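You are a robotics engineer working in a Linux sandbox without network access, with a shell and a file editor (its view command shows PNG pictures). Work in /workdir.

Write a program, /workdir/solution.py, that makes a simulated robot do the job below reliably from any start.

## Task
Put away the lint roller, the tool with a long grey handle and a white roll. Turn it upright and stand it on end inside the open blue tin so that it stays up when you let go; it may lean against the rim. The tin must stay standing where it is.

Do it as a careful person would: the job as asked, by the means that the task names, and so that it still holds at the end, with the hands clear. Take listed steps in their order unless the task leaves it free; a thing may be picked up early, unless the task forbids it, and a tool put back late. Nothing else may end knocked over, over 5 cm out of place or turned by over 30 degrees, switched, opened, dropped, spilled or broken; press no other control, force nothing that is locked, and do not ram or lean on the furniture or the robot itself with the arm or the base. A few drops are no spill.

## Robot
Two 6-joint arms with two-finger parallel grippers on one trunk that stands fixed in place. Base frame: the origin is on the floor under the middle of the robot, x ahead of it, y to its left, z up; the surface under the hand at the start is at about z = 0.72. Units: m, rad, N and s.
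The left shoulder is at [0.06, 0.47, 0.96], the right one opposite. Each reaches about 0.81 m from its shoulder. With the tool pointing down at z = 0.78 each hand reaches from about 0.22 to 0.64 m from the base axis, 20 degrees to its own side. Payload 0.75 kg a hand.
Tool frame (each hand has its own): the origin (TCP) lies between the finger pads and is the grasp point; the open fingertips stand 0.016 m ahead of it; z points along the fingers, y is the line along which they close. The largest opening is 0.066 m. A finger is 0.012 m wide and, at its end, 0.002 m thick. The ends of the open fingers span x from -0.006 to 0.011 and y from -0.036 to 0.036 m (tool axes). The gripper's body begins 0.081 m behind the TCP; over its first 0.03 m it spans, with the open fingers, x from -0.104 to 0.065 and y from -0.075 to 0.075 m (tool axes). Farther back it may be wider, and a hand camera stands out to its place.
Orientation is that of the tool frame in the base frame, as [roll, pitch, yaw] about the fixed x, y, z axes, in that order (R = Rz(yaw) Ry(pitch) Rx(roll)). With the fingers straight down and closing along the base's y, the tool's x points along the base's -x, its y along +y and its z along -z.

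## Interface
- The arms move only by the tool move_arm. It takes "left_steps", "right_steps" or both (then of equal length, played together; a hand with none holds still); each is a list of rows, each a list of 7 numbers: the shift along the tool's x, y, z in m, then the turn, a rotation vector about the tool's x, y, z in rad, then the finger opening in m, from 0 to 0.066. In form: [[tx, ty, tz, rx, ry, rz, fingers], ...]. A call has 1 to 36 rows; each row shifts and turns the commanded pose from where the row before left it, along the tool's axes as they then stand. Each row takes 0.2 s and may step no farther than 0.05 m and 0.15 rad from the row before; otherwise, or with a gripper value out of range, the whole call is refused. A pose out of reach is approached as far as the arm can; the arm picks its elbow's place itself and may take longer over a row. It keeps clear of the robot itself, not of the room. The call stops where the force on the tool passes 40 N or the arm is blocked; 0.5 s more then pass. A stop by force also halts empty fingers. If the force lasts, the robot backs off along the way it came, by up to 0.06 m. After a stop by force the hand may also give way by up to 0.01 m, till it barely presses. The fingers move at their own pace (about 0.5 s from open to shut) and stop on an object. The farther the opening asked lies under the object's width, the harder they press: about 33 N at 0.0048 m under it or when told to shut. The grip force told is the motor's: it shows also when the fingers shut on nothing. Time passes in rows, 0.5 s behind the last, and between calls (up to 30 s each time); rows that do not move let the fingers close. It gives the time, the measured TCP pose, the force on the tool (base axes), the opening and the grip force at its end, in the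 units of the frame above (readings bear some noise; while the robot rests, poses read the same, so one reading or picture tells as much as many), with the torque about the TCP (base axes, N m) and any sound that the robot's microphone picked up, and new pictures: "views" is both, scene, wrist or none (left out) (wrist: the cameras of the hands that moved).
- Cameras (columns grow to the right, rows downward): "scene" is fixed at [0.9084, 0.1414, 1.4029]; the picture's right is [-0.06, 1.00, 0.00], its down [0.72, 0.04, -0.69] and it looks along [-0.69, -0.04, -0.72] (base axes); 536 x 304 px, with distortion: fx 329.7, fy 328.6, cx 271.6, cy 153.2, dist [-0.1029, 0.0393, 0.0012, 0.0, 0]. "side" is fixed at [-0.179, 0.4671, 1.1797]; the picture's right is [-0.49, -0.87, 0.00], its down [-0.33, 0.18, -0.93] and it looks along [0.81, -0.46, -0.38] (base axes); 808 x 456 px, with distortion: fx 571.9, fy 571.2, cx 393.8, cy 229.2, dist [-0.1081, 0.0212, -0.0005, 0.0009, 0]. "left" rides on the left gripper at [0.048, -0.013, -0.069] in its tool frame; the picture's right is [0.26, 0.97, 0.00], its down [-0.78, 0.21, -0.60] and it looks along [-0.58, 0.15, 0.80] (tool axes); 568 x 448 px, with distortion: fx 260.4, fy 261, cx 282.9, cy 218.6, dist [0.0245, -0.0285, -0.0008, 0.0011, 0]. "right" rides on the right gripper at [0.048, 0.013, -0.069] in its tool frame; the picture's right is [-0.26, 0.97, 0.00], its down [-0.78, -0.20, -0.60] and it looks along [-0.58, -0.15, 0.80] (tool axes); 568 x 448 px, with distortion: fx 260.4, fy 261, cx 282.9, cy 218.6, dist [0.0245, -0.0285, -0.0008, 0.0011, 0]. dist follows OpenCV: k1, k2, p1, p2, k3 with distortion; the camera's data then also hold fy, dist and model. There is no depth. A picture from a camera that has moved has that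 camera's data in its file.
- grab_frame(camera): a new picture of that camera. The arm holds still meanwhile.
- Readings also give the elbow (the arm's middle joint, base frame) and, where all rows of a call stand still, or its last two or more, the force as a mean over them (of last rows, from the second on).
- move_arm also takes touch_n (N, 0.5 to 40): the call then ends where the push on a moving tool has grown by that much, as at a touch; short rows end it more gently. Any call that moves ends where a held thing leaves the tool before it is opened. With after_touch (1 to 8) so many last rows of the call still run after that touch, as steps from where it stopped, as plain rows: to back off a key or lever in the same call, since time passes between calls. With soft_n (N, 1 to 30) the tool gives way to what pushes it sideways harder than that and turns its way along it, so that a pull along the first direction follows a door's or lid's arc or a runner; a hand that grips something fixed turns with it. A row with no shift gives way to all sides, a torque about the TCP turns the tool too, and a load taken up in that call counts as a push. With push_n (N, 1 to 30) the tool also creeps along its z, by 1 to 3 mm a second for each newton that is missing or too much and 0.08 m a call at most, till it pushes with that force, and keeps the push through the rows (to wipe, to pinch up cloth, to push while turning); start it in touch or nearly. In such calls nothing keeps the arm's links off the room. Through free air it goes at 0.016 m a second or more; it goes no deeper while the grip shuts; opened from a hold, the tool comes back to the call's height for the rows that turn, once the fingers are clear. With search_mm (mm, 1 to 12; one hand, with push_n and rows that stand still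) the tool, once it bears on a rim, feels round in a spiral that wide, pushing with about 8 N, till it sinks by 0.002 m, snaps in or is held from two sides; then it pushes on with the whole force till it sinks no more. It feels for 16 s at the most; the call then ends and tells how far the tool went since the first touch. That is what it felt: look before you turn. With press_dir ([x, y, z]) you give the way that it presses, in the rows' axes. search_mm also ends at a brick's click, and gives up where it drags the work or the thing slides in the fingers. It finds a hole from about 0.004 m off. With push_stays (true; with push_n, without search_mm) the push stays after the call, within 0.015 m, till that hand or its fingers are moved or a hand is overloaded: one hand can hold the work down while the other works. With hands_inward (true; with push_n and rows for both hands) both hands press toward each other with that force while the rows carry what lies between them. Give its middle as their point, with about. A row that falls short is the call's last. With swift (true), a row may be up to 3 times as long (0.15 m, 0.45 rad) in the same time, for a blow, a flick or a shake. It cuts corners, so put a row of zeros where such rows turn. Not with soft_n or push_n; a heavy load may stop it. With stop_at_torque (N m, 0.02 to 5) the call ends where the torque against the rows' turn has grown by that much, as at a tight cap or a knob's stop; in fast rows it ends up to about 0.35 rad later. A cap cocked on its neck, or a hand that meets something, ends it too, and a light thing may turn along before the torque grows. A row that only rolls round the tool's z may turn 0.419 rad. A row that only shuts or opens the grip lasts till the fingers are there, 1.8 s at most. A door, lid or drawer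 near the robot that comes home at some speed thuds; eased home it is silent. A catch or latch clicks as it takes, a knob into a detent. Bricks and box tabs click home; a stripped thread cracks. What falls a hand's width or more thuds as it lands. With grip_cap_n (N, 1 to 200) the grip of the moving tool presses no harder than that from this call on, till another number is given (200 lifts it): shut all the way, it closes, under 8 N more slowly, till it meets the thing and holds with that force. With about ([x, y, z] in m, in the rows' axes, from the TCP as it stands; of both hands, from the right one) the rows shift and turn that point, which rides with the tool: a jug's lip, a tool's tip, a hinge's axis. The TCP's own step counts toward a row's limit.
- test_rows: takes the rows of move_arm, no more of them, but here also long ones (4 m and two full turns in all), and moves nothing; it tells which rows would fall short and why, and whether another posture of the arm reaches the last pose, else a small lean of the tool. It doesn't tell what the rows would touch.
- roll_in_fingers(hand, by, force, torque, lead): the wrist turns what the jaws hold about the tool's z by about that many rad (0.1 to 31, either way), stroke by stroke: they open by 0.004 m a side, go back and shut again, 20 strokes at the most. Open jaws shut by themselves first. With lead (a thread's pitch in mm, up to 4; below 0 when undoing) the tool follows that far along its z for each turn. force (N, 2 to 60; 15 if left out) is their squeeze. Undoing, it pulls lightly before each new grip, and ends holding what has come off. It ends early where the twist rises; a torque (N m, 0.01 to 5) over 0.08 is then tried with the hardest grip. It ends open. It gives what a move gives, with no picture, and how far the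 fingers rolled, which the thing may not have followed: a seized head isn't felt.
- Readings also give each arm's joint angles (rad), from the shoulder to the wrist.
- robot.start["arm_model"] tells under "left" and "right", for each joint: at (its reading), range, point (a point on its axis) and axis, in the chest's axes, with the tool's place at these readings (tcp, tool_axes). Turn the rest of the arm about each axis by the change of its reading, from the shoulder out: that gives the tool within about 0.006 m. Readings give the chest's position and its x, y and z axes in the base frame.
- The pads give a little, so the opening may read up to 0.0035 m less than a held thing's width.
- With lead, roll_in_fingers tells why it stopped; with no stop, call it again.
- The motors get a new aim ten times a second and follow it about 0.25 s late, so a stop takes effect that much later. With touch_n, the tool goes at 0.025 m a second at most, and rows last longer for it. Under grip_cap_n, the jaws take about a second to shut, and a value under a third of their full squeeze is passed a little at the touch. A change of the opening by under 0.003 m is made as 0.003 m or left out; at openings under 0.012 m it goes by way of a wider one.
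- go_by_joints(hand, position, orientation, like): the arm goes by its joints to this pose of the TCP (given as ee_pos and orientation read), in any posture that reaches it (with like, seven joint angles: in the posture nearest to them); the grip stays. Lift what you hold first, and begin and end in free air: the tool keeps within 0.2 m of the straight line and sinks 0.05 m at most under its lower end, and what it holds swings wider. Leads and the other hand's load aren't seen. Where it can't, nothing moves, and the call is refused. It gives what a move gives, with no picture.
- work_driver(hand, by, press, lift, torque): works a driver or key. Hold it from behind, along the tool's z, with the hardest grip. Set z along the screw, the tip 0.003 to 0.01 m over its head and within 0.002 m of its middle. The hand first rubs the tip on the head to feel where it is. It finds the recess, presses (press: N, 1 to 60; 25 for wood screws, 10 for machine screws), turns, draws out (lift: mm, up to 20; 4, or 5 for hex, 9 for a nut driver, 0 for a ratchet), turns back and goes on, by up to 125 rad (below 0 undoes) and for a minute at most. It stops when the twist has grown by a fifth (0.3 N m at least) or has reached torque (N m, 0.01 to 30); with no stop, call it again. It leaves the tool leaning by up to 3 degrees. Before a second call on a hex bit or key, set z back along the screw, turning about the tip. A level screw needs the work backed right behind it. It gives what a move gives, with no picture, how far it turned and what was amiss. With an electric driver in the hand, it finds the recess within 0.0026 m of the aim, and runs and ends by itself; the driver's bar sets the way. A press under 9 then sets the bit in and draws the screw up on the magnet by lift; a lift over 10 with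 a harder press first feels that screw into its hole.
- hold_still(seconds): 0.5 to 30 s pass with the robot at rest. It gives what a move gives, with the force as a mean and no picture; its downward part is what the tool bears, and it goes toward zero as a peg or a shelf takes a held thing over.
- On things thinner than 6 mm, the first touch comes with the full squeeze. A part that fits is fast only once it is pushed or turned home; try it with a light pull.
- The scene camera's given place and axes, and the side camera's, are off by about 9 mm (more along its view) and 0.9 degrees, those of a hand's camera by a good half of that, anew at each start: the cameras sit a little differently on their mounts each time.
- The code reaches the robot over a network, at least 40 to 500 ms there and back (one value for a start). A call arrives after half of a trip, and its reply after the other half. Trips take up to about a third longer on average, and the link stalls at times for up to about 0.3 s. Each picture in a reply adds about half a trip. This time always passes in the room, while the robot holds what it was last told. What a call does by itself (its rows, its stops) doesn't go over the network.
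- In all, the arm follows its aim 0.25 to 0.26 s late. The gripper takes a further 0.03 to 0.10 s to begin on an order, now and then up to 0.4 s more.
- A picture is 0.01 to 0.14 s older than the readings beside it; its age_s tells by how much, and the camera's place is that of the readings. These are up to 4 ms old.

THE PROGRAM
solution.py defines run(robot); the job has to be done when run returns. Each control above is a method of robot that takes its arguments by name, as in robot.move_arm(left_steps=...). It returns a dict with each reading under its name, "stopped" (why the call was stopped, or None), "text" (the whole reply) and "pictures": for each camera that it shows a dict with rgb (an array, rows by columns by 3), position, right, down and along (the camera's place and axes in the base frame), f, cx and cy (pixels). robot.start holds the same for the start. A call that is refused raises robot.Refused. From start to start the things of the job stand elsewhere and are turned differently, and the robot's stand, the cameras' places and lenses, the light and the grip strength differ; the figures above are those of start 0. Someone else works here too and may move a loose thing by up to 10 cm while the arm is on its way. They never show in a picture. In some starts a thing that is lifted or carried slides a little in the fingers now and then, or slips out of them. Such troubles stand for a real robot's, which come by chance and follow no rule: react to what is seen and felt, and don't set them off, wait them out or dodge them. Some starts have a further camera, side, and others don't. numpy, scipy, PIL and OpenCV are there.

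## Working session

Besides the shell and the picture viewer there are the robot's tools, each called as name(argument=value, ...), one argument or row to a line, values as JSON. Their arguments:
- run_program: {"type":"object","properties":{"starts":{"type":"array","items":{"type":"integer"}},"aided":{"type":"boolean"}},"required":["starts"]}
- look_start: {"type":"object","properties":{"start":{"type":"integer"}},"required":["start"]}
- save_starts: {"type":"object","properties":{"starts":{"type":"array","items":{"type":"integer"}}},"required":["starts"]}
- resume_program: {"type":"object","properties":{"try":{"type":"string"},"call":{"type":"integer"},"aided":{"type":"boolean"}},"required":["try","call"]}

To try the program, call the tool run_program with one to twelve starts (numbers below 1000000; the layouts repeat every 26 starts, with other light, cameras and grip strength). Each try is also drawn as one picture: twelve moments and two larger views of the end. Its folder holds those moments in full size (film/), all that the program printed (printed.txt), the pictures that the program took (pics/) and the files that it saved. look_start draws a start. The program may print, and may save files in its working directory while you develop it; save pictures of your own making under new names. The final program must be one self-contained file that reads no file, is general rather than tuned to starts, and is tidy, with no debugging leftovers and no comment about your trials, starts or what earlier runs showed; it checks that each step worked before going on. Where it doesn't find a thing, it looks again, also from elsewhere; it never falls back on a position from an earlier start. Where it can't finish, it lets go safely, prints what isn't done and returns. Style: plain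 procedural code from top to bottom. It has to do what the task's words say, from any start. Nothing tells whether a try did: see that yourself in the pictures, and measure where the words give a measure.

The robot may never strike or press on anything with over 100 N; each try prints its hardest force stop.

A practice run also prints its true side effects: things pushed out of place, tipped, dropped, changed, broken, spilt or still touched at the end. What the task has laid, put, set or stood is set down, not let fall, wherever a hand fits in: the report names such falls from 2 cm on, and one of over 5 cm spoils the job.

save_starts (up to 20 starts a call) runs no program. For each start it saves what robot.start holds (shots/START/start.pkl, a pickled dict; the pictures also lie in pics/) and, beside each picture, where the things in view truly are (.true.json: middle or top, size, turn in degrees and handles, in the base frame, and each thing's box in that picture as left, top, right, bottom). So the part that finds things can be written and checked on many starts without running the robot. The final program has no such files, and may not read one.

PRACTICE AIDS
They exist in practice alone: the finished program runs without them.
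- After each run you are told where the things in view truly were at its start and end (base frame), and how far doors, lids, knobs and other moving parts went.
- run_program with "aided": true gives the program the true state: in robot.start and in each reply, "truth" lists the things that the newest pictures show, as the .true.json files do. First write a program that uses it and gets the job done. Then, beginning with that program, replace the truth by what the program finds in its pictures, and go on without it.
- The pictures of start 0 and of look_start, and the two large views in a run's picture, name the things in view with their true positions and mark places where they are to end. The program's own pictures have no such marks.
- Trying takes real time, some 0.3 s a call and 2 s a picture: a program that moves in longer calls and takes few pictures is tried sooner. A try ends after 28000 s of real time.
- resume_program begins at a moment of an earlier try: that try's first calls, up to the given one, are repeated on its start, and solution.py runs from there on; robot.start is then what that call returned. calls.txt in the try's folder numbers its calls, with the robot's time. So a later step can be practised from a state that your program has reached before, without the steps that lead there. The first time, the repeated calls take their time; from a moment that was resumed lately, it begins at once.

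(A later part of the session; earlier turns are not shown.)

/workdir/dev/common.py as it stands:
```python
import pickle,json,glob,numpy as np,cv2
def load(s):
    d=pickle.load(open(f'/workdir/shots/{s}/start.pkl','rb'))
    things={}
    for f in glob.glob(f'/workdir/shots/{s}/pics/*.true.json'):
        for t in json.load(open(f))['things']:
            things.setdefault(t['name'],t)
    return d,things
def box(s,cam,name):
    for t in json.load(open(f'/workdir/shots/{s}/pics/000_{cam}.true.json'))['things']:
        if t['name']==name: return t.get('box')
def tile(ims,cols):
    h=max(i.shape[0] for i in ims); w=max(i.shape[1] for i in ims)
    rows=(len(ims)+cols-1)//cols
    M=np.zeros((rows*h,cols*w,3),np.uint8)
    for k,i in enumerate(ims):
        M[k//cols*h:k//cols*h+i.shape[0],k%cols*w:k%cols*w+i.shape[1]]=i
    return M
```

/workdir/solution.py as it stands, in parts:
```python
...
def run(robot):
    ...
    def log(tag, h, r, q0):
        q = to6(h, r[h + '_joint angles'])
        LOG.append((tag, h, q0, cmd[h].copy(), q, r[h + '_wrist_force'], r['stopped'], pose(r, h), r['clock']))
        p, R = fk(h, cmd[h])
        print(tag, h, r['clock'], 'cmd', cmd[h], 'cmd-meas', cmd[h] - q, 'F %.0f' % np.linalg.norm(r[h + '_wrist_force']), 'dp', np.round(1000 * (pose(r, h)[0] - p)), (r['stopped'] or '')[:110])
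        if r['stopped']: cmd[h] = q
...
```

```bash
cd /workdir; grep -v '^rnd' runs/004_start9/printed.txt | cut -c1-250 | awk 'NR<=44' | sed 's/left//; s/cmd-meas/|/' ; grep stopped runs/004_start11/printed.txt runs/004_start12/printed.txt | cut -c1-260; grep '^j[124]' runs/004_start9/printed.txt | sed 's/cmd \[.*\] cmd-meas//'
```

```text
park right 1.7 cmd [ 0.2   -0.031  1.641 -0.     1.532 -0.   ] | [-0.004 -0.04   0.006 -0.002 -0.009 -0.005] F 18 dp [  2.   2. -12.] 
first  3.4 cmd [-0.6    0.321  1.336  0.     1.484  0.5  ] | [ 0.004 -0.004 -0.015 -0.002  0.002  0.006] F 21 dp [-3. -0. -6.] 
down0.45  4.7 cmd [-0.6    0.35   1.462 -0.     1.33   0.5  ] | [ 0.002  0.003  0.001 -0.002 -0.009  0.003] F 8 dp [-1.  0.  1.] 
down0.45  6.2 cmd [-0.6    0.428  1.584  0.     1.129  0.5  ] | [ 0.    -0.007  0.004 -0.002 -0.004  0.003] F 6 dp [-0. -0. -1.] 
down0.45  7.7 cmd [-0.6    0.35   1.462 -0.     1.33   0.5  ] | [ 0.002 -0.046 -0.011 -0.002  0.002  0.003] F 8 dp [ -3.   2. -24.] 
down0.53  9.8 cmd [-0.6    0.656  0.952 -0.     1.533  0.5  ] | [ 0.    -0.004 -0.018 -0.002  0.004  0.001] F 27 dp [-3.  2. -7.] 
down0.53  11.3 cmd [-0.6    0.699  1.112  0.     1.331  0.5  ] | [ 0.    -0.01   0.004 -0.002 -0.004  0.001] F 7 dp [ 0.  1. -4.] 
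down0.53  12.8 cmd [-0.6    0.656  0.952 -0.     1.533  0.5  ] | [ 0.    -0.047 -0.013 -0.002  0.004  0.001] F 9 dp [ -3.   2. -29.] 
down0.57  14.3 cmd [-0.6    0.886  0.663  0.     1.592  0.5  ] | [ 0.     0.005 -0.039 -0.002  0.012 -0.001] F 33 dp [-3.  3. -8.] 
down0.57  15.8 cmd [-0.6    0.921  0.831 -0.     1.39   0.5  ] | [-0.001 -0.009  0.009 -0.002 -0.008 -0.001] F 7 dp [ 0.  1. -3.] 
down0.57  17.3 cmd [-0.6    0.886  0.663  0.     1.592  0.5  ] | [ 0.    -0.032  0.002 -0.002 -0.003 -0.001] F 24 dp [ -1.   1. -17.] 
down0.59  18.8 cmd [-0.6    1.084  0.345  0.     1.712  0.5  ] | [-0.003  0.002 -0.029 -0.002  0.007 -0.004] F 29 dp [-1.  3. -7.] 
down0.59  20.4 cmd [-0.6    1.07   0.608  0.     1.464  0.5  ] | [-0.001 -0.042  0.006 -0.003 -0.006 -0.001] F 29 dp [ -4.   5. -23.] 
down0.59  21.9 cmd [-0.6    1.084  0.345  0.     1.712  0.5  ] | [-0.001 -0.005 -0.032 -0.002  0.014 -0.003] F 27 dp [ -1.   3. -12.] 
up  26.4 cmd [-0.6    0.321  1.336  0.     1.484  2.   ] | [-0.001 -0.046  0.003 -0.002 -0.003  0.003] F 22 dp [  2.  -0. -19.] 
lev0.600  32.5 cmd [-0.8    0.356  1.86   0.    -0.645  0.   ] | [-0.004 -0.018 -0.001 -0.003 -0.01  -0.007] F 9 dp [  2.   0. -12.] 
lev0.600  34.0 cmd [-0.8    0.487  1.893  0.    -0.81   0.   ] | [-0.004  0.    -0.001 -0.005 -0.011  0.   ] F 6 dp [ 1.  2. -2.] 
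lev0.600  35.3 cmd [-0.8    0.614  1.89   0.    -0.933  0.   ] | [-0.002 -0.006 -0.005 -0.002 -0.008 -0.002] F 8 dp [-0.  2. -6.] 
lev0.600  37.2 cmd [-0.8    0.356  1.86   0.    -0.645  0.   ] | [ 0.003 -0.045 -0.016  0.01   0.003 -0.012] F 11 dp [ -1.   0. -34.] 
lev0.660  38.7 cmd [-0.8    0.52   1.578  0.    -0.527  0.   ] | [ 0.003 -0.002 -0.015  0.009 -0.003 -0.01 ] F 18 dp [ -2.   1. -10.] 
lev0.660  40.2 cmd [-0.8    0.632  1.611  0.    -0.672  0.   ] | [ 0.001  0.    -0.     0.002 -0.012 -0.003] F 7 dp [-1. -0. -2.] 
lev0.660  41.5 cmd [-0.8    0.742  1.608  0.    -0.78   0.   ] | [-0.001 -0.008 -0.003  0.    -0.014  0.   ] F 12 dp [-1.  1. -9.] 
lev0.660  43.4 cmd [-0.8    0.52   1.578  0.    -0.527  0.   ] | [ 0.001 -0.054 -0.007  0.002 -0.003 -0.005] F 10 dp [  1.  -2. -40.] 
lev0.720  45.1 cmd [-0.8    0.709  1.233  0.    -0.372  0.   ] | [-0.001 -0.003 -0.024 -0.002  0.003  0.   ] F 23 dp [ -2.   2. -12.] 
lev0.720  46.6 cmd [-0.8    0.805  1.271  0.    -0.505  0.   ] | [-0.001 -0.005 -0.003 -0.002 -0.008  0.   ] F 7 dp [-0.  0. -6.] 
lev0.720  47.9 cmd [-0.8    0.902  1.268  0.    -0.599  0.   ] | [-0.001 -0.006 -0.006 -0.002 -0.006  0.002] F 5 dp [-1.  1. -8.] 
lev0.720  49.8 cmd [-0.8    0.709  1.233  0.    -0.372  0.   ] | [-0.001 -0.054 -0.022 -0.003  0.003  0.002] F 10 dp [  0.  -0. -47.] 
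lev0.750  51.1 cmd [-0.8    0.825  1.015  0.    -0.269 -0.   ] | [-0.001 -0.008 -0.011  0.005 -0.005 -0.007] F 27 dp [  0.   1. -13.] 
lev0.750  52.6 cmd [-0.8    0.912  1.058  0.    -0.399 -0.   ] | [-0.002 -0.015  0.016 -0.007 -0.017  0.007] F 8 dp [ 2. -1. -7.] 
lev0.750  53.9 cmd [-0.8    1.004  1.055  0.    -0.488  0.   ] | [-0.002 -0.001 -0.003 -0.003 -0.01   0.002] F 7 dp [ 0.  2. -4.] 
lev0.750  55.8 cmd [-0.8    0.825  1.015  0.    -0.269 -0.   ] | [-0.001 -0.058 -0.01   0.009 -0.005 -0.01 ] F 9 dp [  2.  -1. -49.] 
lev0.770  57.1 cmd [-0.8    0.921  0.831  0.    -0.181 -0.   ] | [-0.001 -0.006 -0.019  0.017  0.001 -0.019] F 33 dp [  0.   1. -14.] 
lev0.770  58.6 cmd [-0.8    0.999  0.884  0.    -0.312  0.   ] | [-0.001 -0.01   0.003  0.007 -0.01  -0.007] F 8 dp [ 0.  0. -8.] 
lev0.770  60.0 cmd [-0.8    1.089  0.88   0.    -0.398  0.   ] | [ 0.001 -0.007 -0.005  0.009 -0.004 -0.009] F 8 dp [-1.  1. -8.] 
lev0.770  61.9 cmd [-0.8    0.921  0.831  0.    -0.181 -0.   ] | [ 0.001 -0.053 -0.029  0.01   0.009 -0.012] F 10 dp [ -0.  -1. -54.] 
lev0.785  63.2 cmd [-0.8    1.015  0.648  0.    -0.092 -0.   ] | [ 0.001  0.001 -0.034  0.026  0.007 -0.028] F 36 dp [ -1.   1. -15.] 
lev0.785  64.5 cmd [-0.8    1.082  0.718  0.    -0.229  0.   ] | [ 0.001 -0.011  0.008  0.003 -0.014 -0.003] F 9 dp [-0. -1. -7.] 
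lev0.785  65.8 cmd [-0.8    1.171  0.712  0.    -0.312  0.   ] | [ 0.001  0.007 -0.028 -0.003  0.004  0.002] F 8 dp [-2.  2. -7.] 
lev0.785  67.7 cmd [-0.8    1.015  0.648  0.    -0.092 -0.   ] | [-0.001 -0.051 -0.033 -0.002  0.011  0.002] F 9 dp [  0.  -1. -55.] 
lev0.795  69.0 cmd [-0.8    1.108  0.465  0.    -0.002 -0.   ] | [-0.002 -0.007 -0.022 -0.005 -0.     0.002] F 38 dp [  2.   2. -16.] 
lev0.795  70.3 cmd [-0.8    1.157  0.569  0.    -0.155 -0.   ] | [ 0.001  0.014 -0.045 -0.007  0.014  0.005] F 10 dp [-3.  1. -9.] 
lev0.795  71.6 cmd [-0.8    1.244  0.561  0.    -0.235 -0.   ] | [ 0.001  0.026 -0.038  0.003  0.001 -0.003] F 8 dp [-2.  1.  3.] 
lev0.795  73.5 cmd [-0.8    1.108  0.465  0.    -0.002 -0.   ] | [-0.002 -0.042 -0.036  0.01   0.003 -0.012] F 9 dp [  2.  -0. -51.] 
back  74.6 cmd [-0.8    0.52   1.578  0.    -0.527  0.   ] | [ 0.001 -0.588  1.026  0.049 -0.501 -0.049] F 36 dp [ 92. -96. -39.] stopped in row 3 (left hand): the force on the tool passed its limit at 40 N (the readings are from after the
runs/004_start11/printed.txt:back left 70.2 cmd [-0.8    0.52   1.578  0.    -0.527  0.   ] cmd-meas [-0.002 -0.585  1.04  -0.058 -0.52   0.061] F 35 dp [ 94. -95. -33.] stopped in row 3 (left hand): the force on the tool passed its limit at 40 N (the readings
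runs/004_start11/printed.txt:j1 left 85.6 cmd [-0.798  1.12   0.538  0.058 -0.007 -0.061] cmd-meas [ 0.001 -0.056  0.028  0.032 -0.012 -0.031] F 5 dp [  0.  -2. -34.] stopped in row 2 (left hand): the force on the tool passed its limit at 40 N (the readings ar
runs/004_start11/printed.txt:rnd left 119.6 cmd [-0.487  0.618  0.806 -0.115  1.717 -0.337] cmd-meas [ 0.293 -0.536  0.289 -0.101  1.597 -0.325] F 4 dp [ 115. -294.  -61.] stopped in row 4 (left hand): the force on the tool passed its limit at 40 N (the readin
runs/004_start11/printed.txt:rnd left 120.7 cmd [-0.526  0.089  1.643  0.04   1.41  -0.95 ] cmd-meas [ 0.24  -1.028  1.041  0.052  1.223 -0.87 ] F 33 dp [ 228. -357.  -78.] stopped in row 4 (left hand): the force on the tool passed its limit at 40 N (the readi
runs/004_start11/printed.txt:rnd left 121.9 cmd [-0.481  0.23   2.    -0.047 -0.659  0.   ] cmd-meas [ 0.271 -0.866  1.312  0.004 -0.79   0.031] F 35 dp [  63. -276. -141.] stopped in row 3 (left hand): the force on the tool passed its limit at 40 N (the readi
runs/004_start12/printed.txt:back left 77.1 cmd [-0.8    0.52   1.578  0.    -0.527  0.   ] cmd-meas [-0.002 -0.601  1.068 -0.01  -0.52   0.003] F 38 dp [ 95. -96. -31.] stopped in row 2 (left hand): the force on the tool passed its limit at 40 N (the readings
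runs/004_start12/printed.txt:j1 left 94.9 cmd [-0.798  1.136  0.51   0.01  -0.007 -0.003] cmd-meas [ 0.    -0.056  0.039 -0.133 -0.03   0.137] F 28 dp [  2.  -1. -32.] stopped in row 2 (left hand): the force on the tool passed its limit at 40 N (the readings a
j1 left 84.6  [ 0.    -0.013  0.025 -0.037 -0.01   0.039] F 4 dp [ 0. -1. -0.] 
j1 left 85.7  [ 0.002 -0.003  0.023 -0.014 -0.01   0.012] F 5 dp [-0. -1.  6.] 
j1 left 86.8  [ 0.    -0.011  0.028 -0.019 -0.017  0.016] F 38 dp [ 1. -1.  1.] 
j1 left 88.1  [ 0.    -0.021  0.048  0.    -0.028 -0.005] F 6 dp [ 1. -2.  2.] 
j1 left 89.2  [ 0.    -0.032  0.062 -0.014 -0.035  0.012] F 8 dp [ 2. -2. -2.] 
j1 left 90.2  [ 0.    -0.047  0.056 -0.011 -0.031  0.007] F 7 dp [  2.  -2. -17.] 
j1 left 91.5  [ 0.    -0.066  0.042  0.007 -0.026 -0.007] F 22 dp [  1.  -2. -37.] stopped in row 2 (left hand): the force on the tool passed its limit at 40 N (the readings are from after the 
j1 left 92.6  [ 0.    -0.009  0.013 -0.023 -0.01   0.018] F 22 dp [ 0. -0. -3.] 
j2 left 93.7  [ 0.    -0.016  0.014 -0.019 -0.007  0.018] F 31 dp [ 0. -0. -7.] 
j2 left 94.8  [ 0.    -0.022 -0.003 -0.002  0.005  0.002] F 40 dp [ -1.   0. -18.] 
j2 left 96.4  [ 0.    -0.023 -0.002 -0.005  0.009  0.005] F 17 dp [ -0.   1. -17.] 
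j2 left 97.5  [ 0.    -0.025  0.006 -0.009  0.005  0.004] F 18 dp [ -0.   0. -16.] 
j2 left 98.6  [ 0.    -0.023 -0.012  0.003  0.003 -0.002] F 1 dp [ -1.   1. -24.] 
j2 left 99.7  [ 0.    -0.022 -0.019 -0.004  0.009  0.005] F 23 dp [ -2.   1. -24.] 
j2 left 100.9  [ 0.    -0.016  0.007 -0.011  0.     0.005] F 32 dp [-0.  0. -9.] 
j2 left 102.0  [ 0.    -0.015  0.011 -0.011 -0.009  0.007] F 37 dp [-0. -1. -8.] 
j4 left 112.1  [ 0.002 -0.018  0.011 -0.011  0.001  0.007] F 7 dp [-0. -1. -9.] 
j4 left 113.2  [ 0.002 -0.022 -0.01  -0.007  0.016  0.007] F 14 dp [ -1.   0. -18.] 
j4 left 114.5  [ 0.004 -0.022 -0.005  0.     0.01  -0.003] F 26 dp [ -2.  -1. -18.] 
j4 left 115.8  [ 0.002 -0.023  0.025 -0.021 -0.012  0.025] F 36 dp [-1. -2. -8.] 
j4 left 117.0  [ 0.002 -0.025  0.027  0.005 -0.013 -0.005] F 15 dp [-1. -2. -8.] 
j4 left 118.2  [ 0.    -0.023  0.014  0.056 -0.007 -0.057] F 17 dp [ -1.  -1. -13.] 
j4 left 119.2  [ 0.    -0.022  0.007  0.054 -0.001 -0.059] F 6 dp [ -0.  -0. -14.] 
j4 left 120.4  [ 0.    -0.025 -0.01   0.056  0.009 -0.054] F 21 dp [ -0.   1. -23.] 
```

```bash
cd /workdir; ls runs/003_start0/film; python3 - <<'E'
import sys; sys.path.insert(0,'dev')
from common import *
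from scipy.spatial.transform import Rotation as Rot
def proj(p,P):
    c=(np.asarray(P,float)-p['position'])@np.array([p['right'],p['down'],p['along']]).T
    x,y=c[...,0]/c[...,2],c[...,1]/c[...,2]; k1,k2,p1,p2,k3=p['dist']; r=x*x+y*y; g=1+k1*r+k2*r*r
    return np.stack([p['f']*(x*g+2*p1*x*y+p2*(r+2*x*x))+p['cx'],p['fy']*(y*g+p1*(r+2*y*y)+2*p2*x*y)+p['cy']],-1)
ims=[]
for s,cam,h in [(0,'side','left'),(14,'side','left'),(13,'side','left'),(8,'side','right'),(5,'side','left'),(24,'scene','right')]:
    d,t=load(s); p=d['pictures'][cam]; im=p['rgb'][:,:,::-1]
    im=(255*(im/255.)**0.6).astype(np.uint8)
    P=np.array(d[h+'_ee_pos']); R=Rot.from_euler('xyz',d[h+'_orientation']).as_matrix()
    c=proj(p,P-0.07*R[:,2]); dist=np.linalg.norm(P-p['position']); w=0.14*p['f']/dist; k=260/w
    M=np.array([[k,0,260-k*c[0]],[0,k,260-k*c[1]]])
    o=cv2.warpAffine(im,M,(520,520),flags=cv2.INTER_CUBIC)
    for T,col in [([0,0,0],(0,255,0)),([0.048,-0.013 if h=='left' else .013,-0.069],(0,0,255)),([0,0.036,0.016],(255,255,0)),([0,-0.036,0.016],(255,255,0)),([-0.104,0,-0.081],(255,0,255)),([0,0.075,-0.081],(0,255,255)),([0,-0.075,-0.081],(0,255,255)),([0,0,-0.2],(255,0,0))]:
        u=M@np.append(proj(p,P+R@T),1); cv2.circle(o,tuple(int(v) for v in u),4,col,-1)
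    ims.append(o)
cv2.imwrite('dev/z.png',tile(ims,3))
E
```

```text
00_0s.png
01_5s.png
02_10s.png
03_13s.png
04_19s.png
05_25s.png
06_28s.png
07_31s.png
08_32s.png
09_34s.png
10_38s.png
11_38s.png
```

View /workdir/dev/z.png

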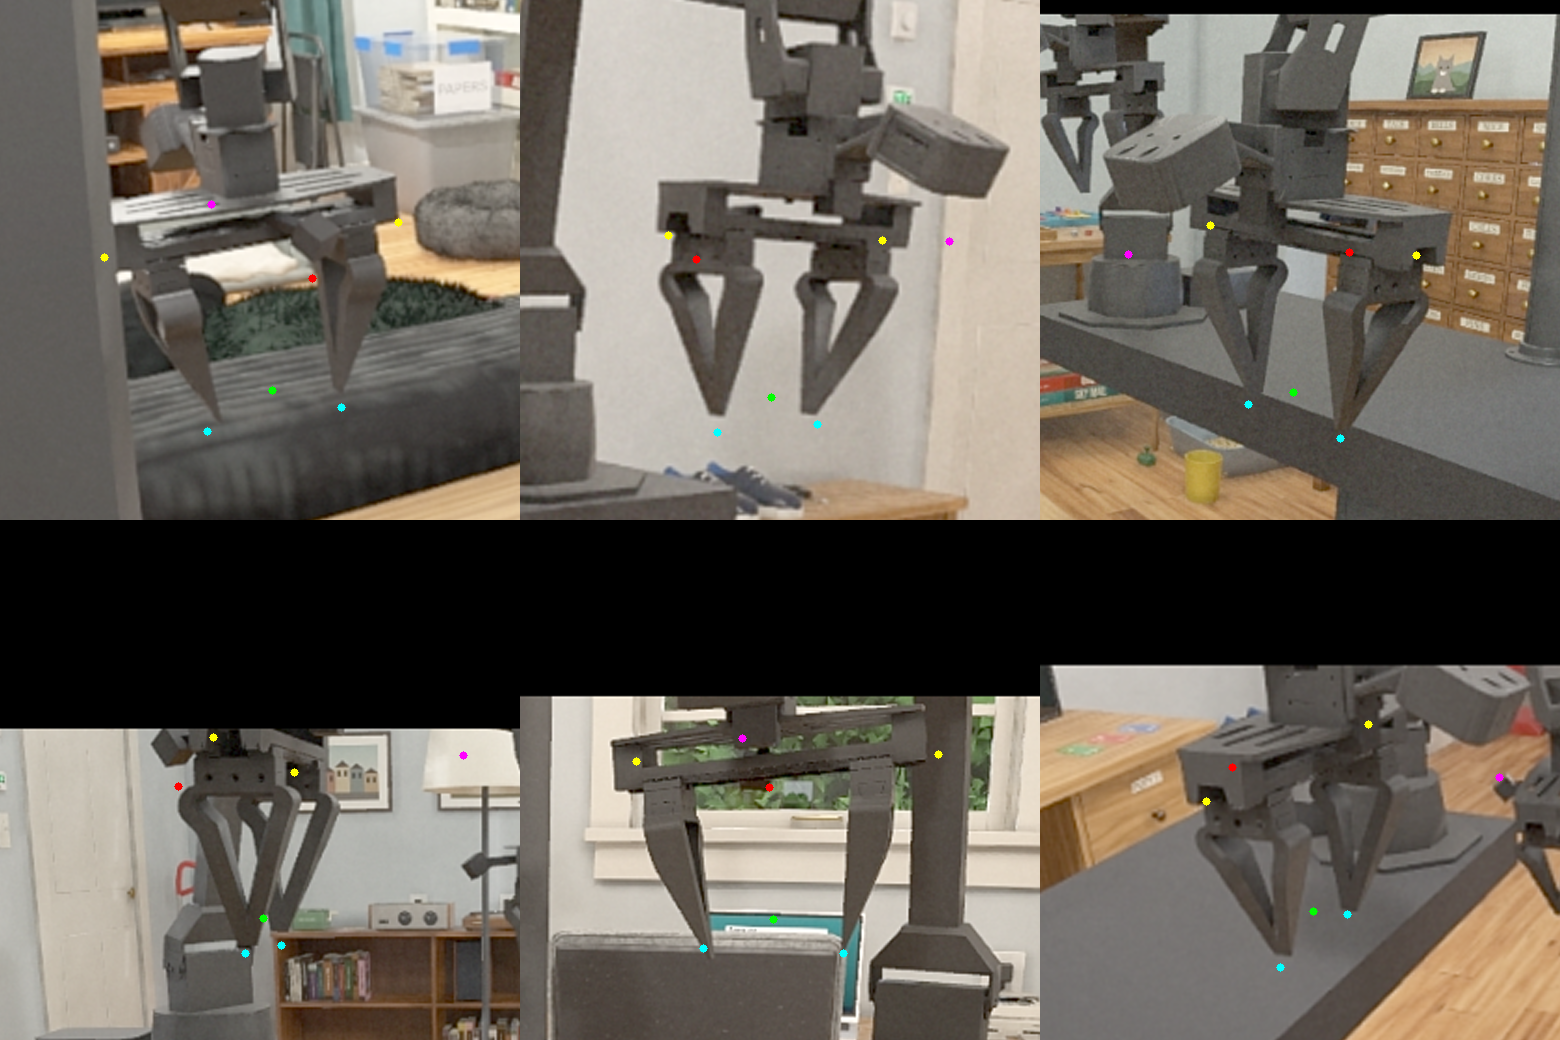

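```bash
cd /workdir; cat >> dev/common.py <<'E'
from scipy.spatial.transform import Rotation as Rot
def proj(p,P):
    c=(np.asarray(P,float)-p['position'])@np.array([p['right'],p['down'],p['along']]).T
    x,y=c[...,0]/c[...,2],c[...,1]/c[...,2]; k1,k2,p1,p2,k3=p['dist']; r=x*x+y*y; g=1+k1*r+k2*r*r
    return np.stack([p['f']*(x*g+2*p1*x*y+p2*(r+2*x*x))+p['cx'],p['fy']*(y*g+p1*(r+2*y*y)+2*p2*x*y)+p['cy']],-1)
E
python3 - <<'E'
import sys; sys.path.insert(0,'dev')
from common import *
ims=[]
for s,h in [(1,'left'),(2,'left'),(4,'left'),(9,'left'),(0,'right'),(3,'right'),(5,'right'),(7,'right')]:
    d,t=load(s); p=d['pictures'][h]; im=p['rgb'][:,:,::-1]
    im=(255*(im/255.)**0.7).astype(np.uint8)
    P=np.array(d[h+'_ee_pos']); R=Rot.from_euler('xyz',d[h+'_orientation']).as_matrix()
    print(s,h,np.round(R.T@(p['position']-P),4),d[h+'_finger_gap'])
    k=2; M=np.array([[k,0,-k*110],[0,k,-k*120.]])
    o=cv2.warpAffine(im,M,(700,280),flags=cv2.INTER_CUBIC)
    for T in [[x,y,0.016] for x in (-0.006,0.006) for y in (-0.033,0.033)]+[[0.006,0.035,0.016],[0.006,-0.035,0.016]]:
        u=M@np.append(proj(p,P+R@T),1); cv2.circle(o,tuple(int(v) for v in u),3,(0,255,0),-1)
    ims.append(o)
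cv2.imwrite('dev/z.png',tile(ims,2))
E
```

```text
1 left [ 0.0481 -0.0126 -0.0698] 0.066
2 left [ 0.0478 -0.0123 -0.0696] 0.066
4 left [ 0.0478 -0.0125 -0.0697] 0.0661
9 left [ 0.0481 -0.0124 -0.0697] 0.066
0 right [ 0.0479  0.0136 -0.0702] 0.066
3 right [ 0.0476  0.0136 -0.0702] 0.066
5 right [ 0.0472  0.0134 -0.0704] 0.066
7 right [ 0.0478  0.0136 -0.0702] 0.066
```

View /workdir/dev/z.png

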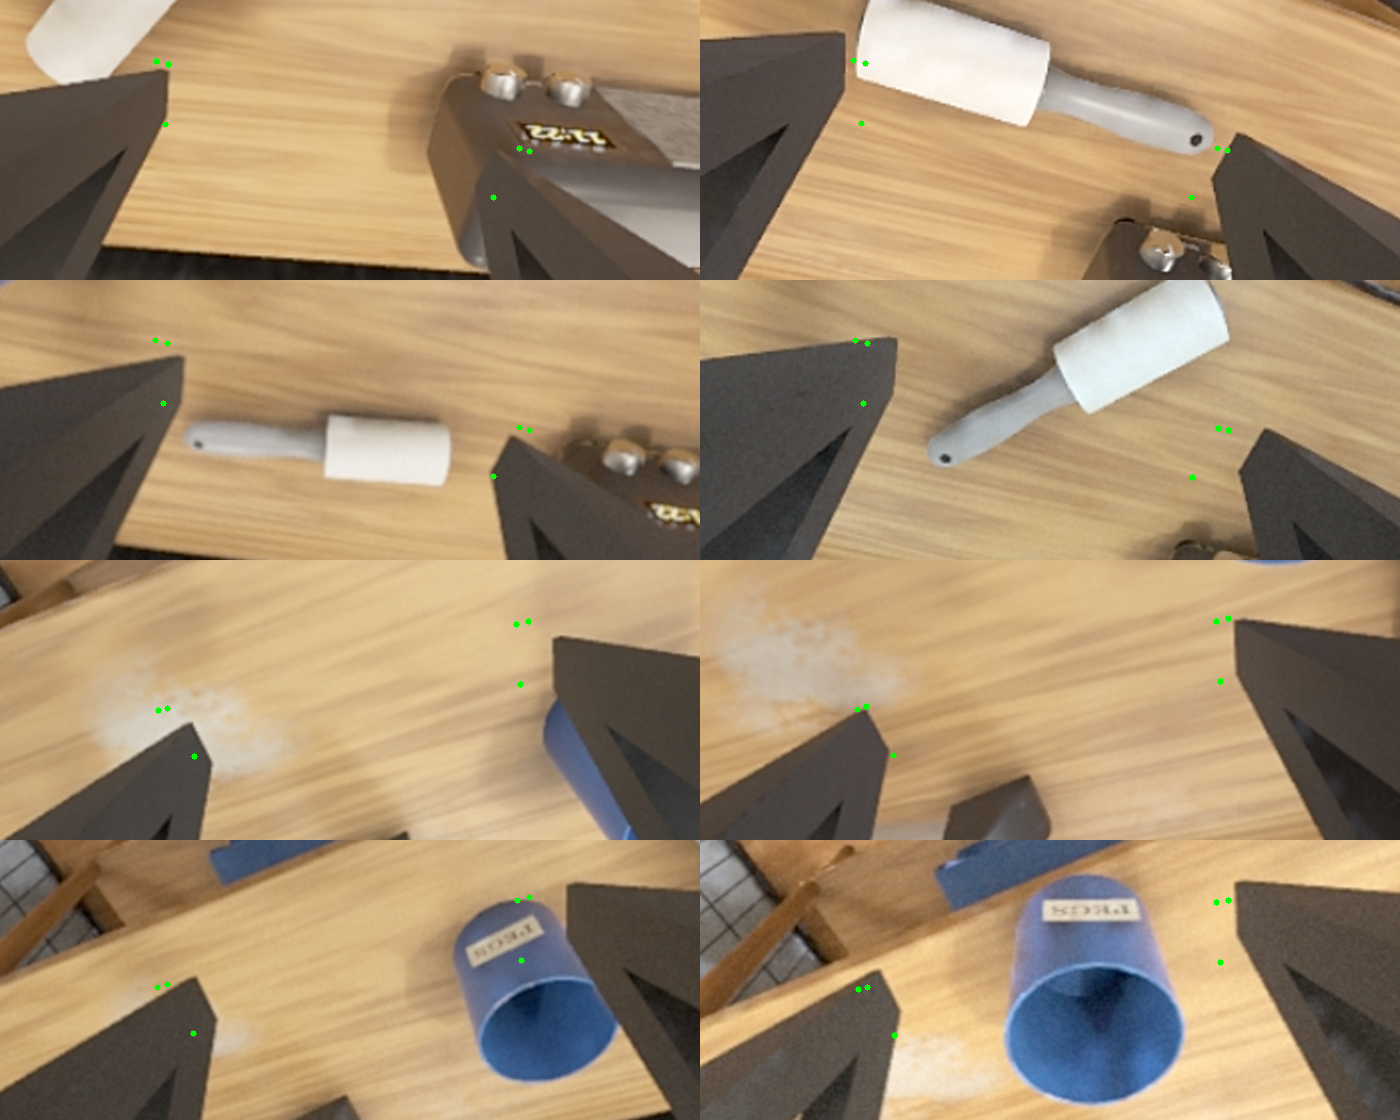

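```bash
cd /workdir; python3 - <<'E'
import sys; sys.path.insert(0,'dev')
from common import *
np.set_printoptions(precision=2,suppress=True,linewidth=200)
out={k:[] for k in ('roll','handle','tin','wood')}
for s in range(40):
    d,t=load(s)
    for cam in ('scene','side'):
        p=d['pictures'][cam]; im=cv2.blur(p['rgb'].astype(np.float32),(3,3)); b=box(s,cam,'lint roller'); bt=box(s,cam,'pegs tin')
        if b is None or bt is None: continue
        f=np.stack([np.log((im[...,2]+5)/(im[...,0]+5)),np.log((im[...,1]+5)/np.sqrt((im[...,0]+5)*(im[...,2]+5))),im.mean(2)],-1)
        r=t['lint roller']; c=np.array(r['centre']); h=np.array(r['handles'][0]); u=(c-h)/np.linalg.norm(c-h); T=np.array(t['pegs tin']['centre'])
        off=(np.array(bt[:2])+bt[2:])/2-proj(p,T)
        def smp(P):
            q=np.round(proj(p,P)+off).astype(int); q=np.clip(q,0,[im.shape[1]-1,im.shape[0]-1]); return f[q[:,1],q[:,0]]
        out['roll'].append(np.median(smp(c+np.linspace(.02,.09,9)[:,None]*u),0))
        out['handle'].append(np.median(smp(c-np.linspace(.03,.09,9)[:,None]*u),0))
        out['tin'].append(np.median(smp(T+np.random.randn(30,3)*.02),0))
        w=smp((c+T)/2*[1,1,0]+[0,0,.72]+np.random.randn(200,3)*[.05,.2,0]); w=w[w[:,0]<-.3]
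        out['wood'].append(np.median(w,0))
for k,v in out.items():
    print(k,len(v)); print(np.percentile(v,[0,3,10,50,90,97,100],axis=0).T)
print('ratio V roll/wood',np.percentile(np.array(out['roll'])[:,2]/np.array(out['wood'])[:,2],[0,3,10,50,90,100]))
print('ratio V handle/wood',np.percentile(np.array(out['handle'])[:,2]/np.array(out['wood'])[:,2],[0,3,10,50,90,100]))
print('t roll-wood',np.percentile(np.array(out['roll'])[:,0]-np.array(out['wood'])[:,0],[0,3,10,50,90,100]))
w=[];fi=[]
for s in range(40):
    d,t=load(s)
    for cam in ('left','right'):
        im=cv2.blur(d['pictures'][cam]['rgb'].astype(np.float32),(3,3))
        f=np.stack([np.log((im[...,2]+5)/(im[...,0]+5)),np.log((im[...,1]+5)/np.sqrt((im[...,0]+5)*(im[...,2]+5))),im.mean(2)],-1)
        a=f[100:200,200:370].reshape(-1,3); a=a[a[:,0]<-.25]; w.append(np.median(a,0))
        a=(f[190:215,110:150] if cam=='left' else f[190:215,420:460]).reshape(-1,3); fi.append(np.median(a,0))
print('wrist wood');print(np.percentile(w,[0,3,10,50,90,97,100],axis=0).T);print('finger');print(np.percentile(fi,[0,3,10,50,90,97,100],axis=0).T)
E
```

```text
roll 80
[[ -0.34  -0.27  -0.19  -0.07   0.01   0.45   1.19]
 [ -0.03  -0.01  -0.     0.01   0.02   0.03   0.05]
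 [ 62.    84.82 131.76 216.24 240.25 253.75 254.74]]
handle 80
[[ -0.33  -0.24  -0.17  -0.08  -0.01   0.93   1.12]
 [ -0.04  -0.02  -0.01   0.     0.02   0.02   0.05]
 [ 38.48  59.19 103.69 145.83 181.15 195.51 234.67]]
tin 80
[[  0.48   0.54   0.59   0.73   1.01   1.25   1.37]
 [ -0.11  -0.1   -0.08  -0.05  -0.02   0.     0.04]
 [ 19.17  23.11  30.38  70.2   86.8  105.09 106.17]]
wood 80
[[ -0.87  -0.81  -0.79  -0.7   -0.61  -0.56  -0.5 ]
 [  0.02   0.04   0.05   0.07   0.09   0.1    0.11]
 [ 92.44 104.11 111.22 132.42 154.52 158.87 180.5 ]]
ratio V roll/wood [0.44 0.68 1.12 1.59 1.78 1.9 ]
ratio V handle/wood [0.28 0.42 0.83 1.14 1.3  1.8 ]
t roll-wood [0.3  0.4  0.49 0.62 0.69 1.86]
wrist wood
[[ -1.01  -0.8   -0.76  -0.68  -0.59  -0.57  -0.54]
 [  0.04   0.05   0.06   0.09   0.11   0.12   0.14]
 [ 91.07 104.23 125.09 145.67 167.64 181.05 187.07]]
finger
[[ -0.7   -0.54  -0.46  -0.31  -0.18  -0.11  -0.08]
 [ -0.03  -0.02  -0.02  -0.     0.02   0.04   0.09]
 [ 11.07  22.94  26.17  35.2   43.62  47.61 150.09]]
```

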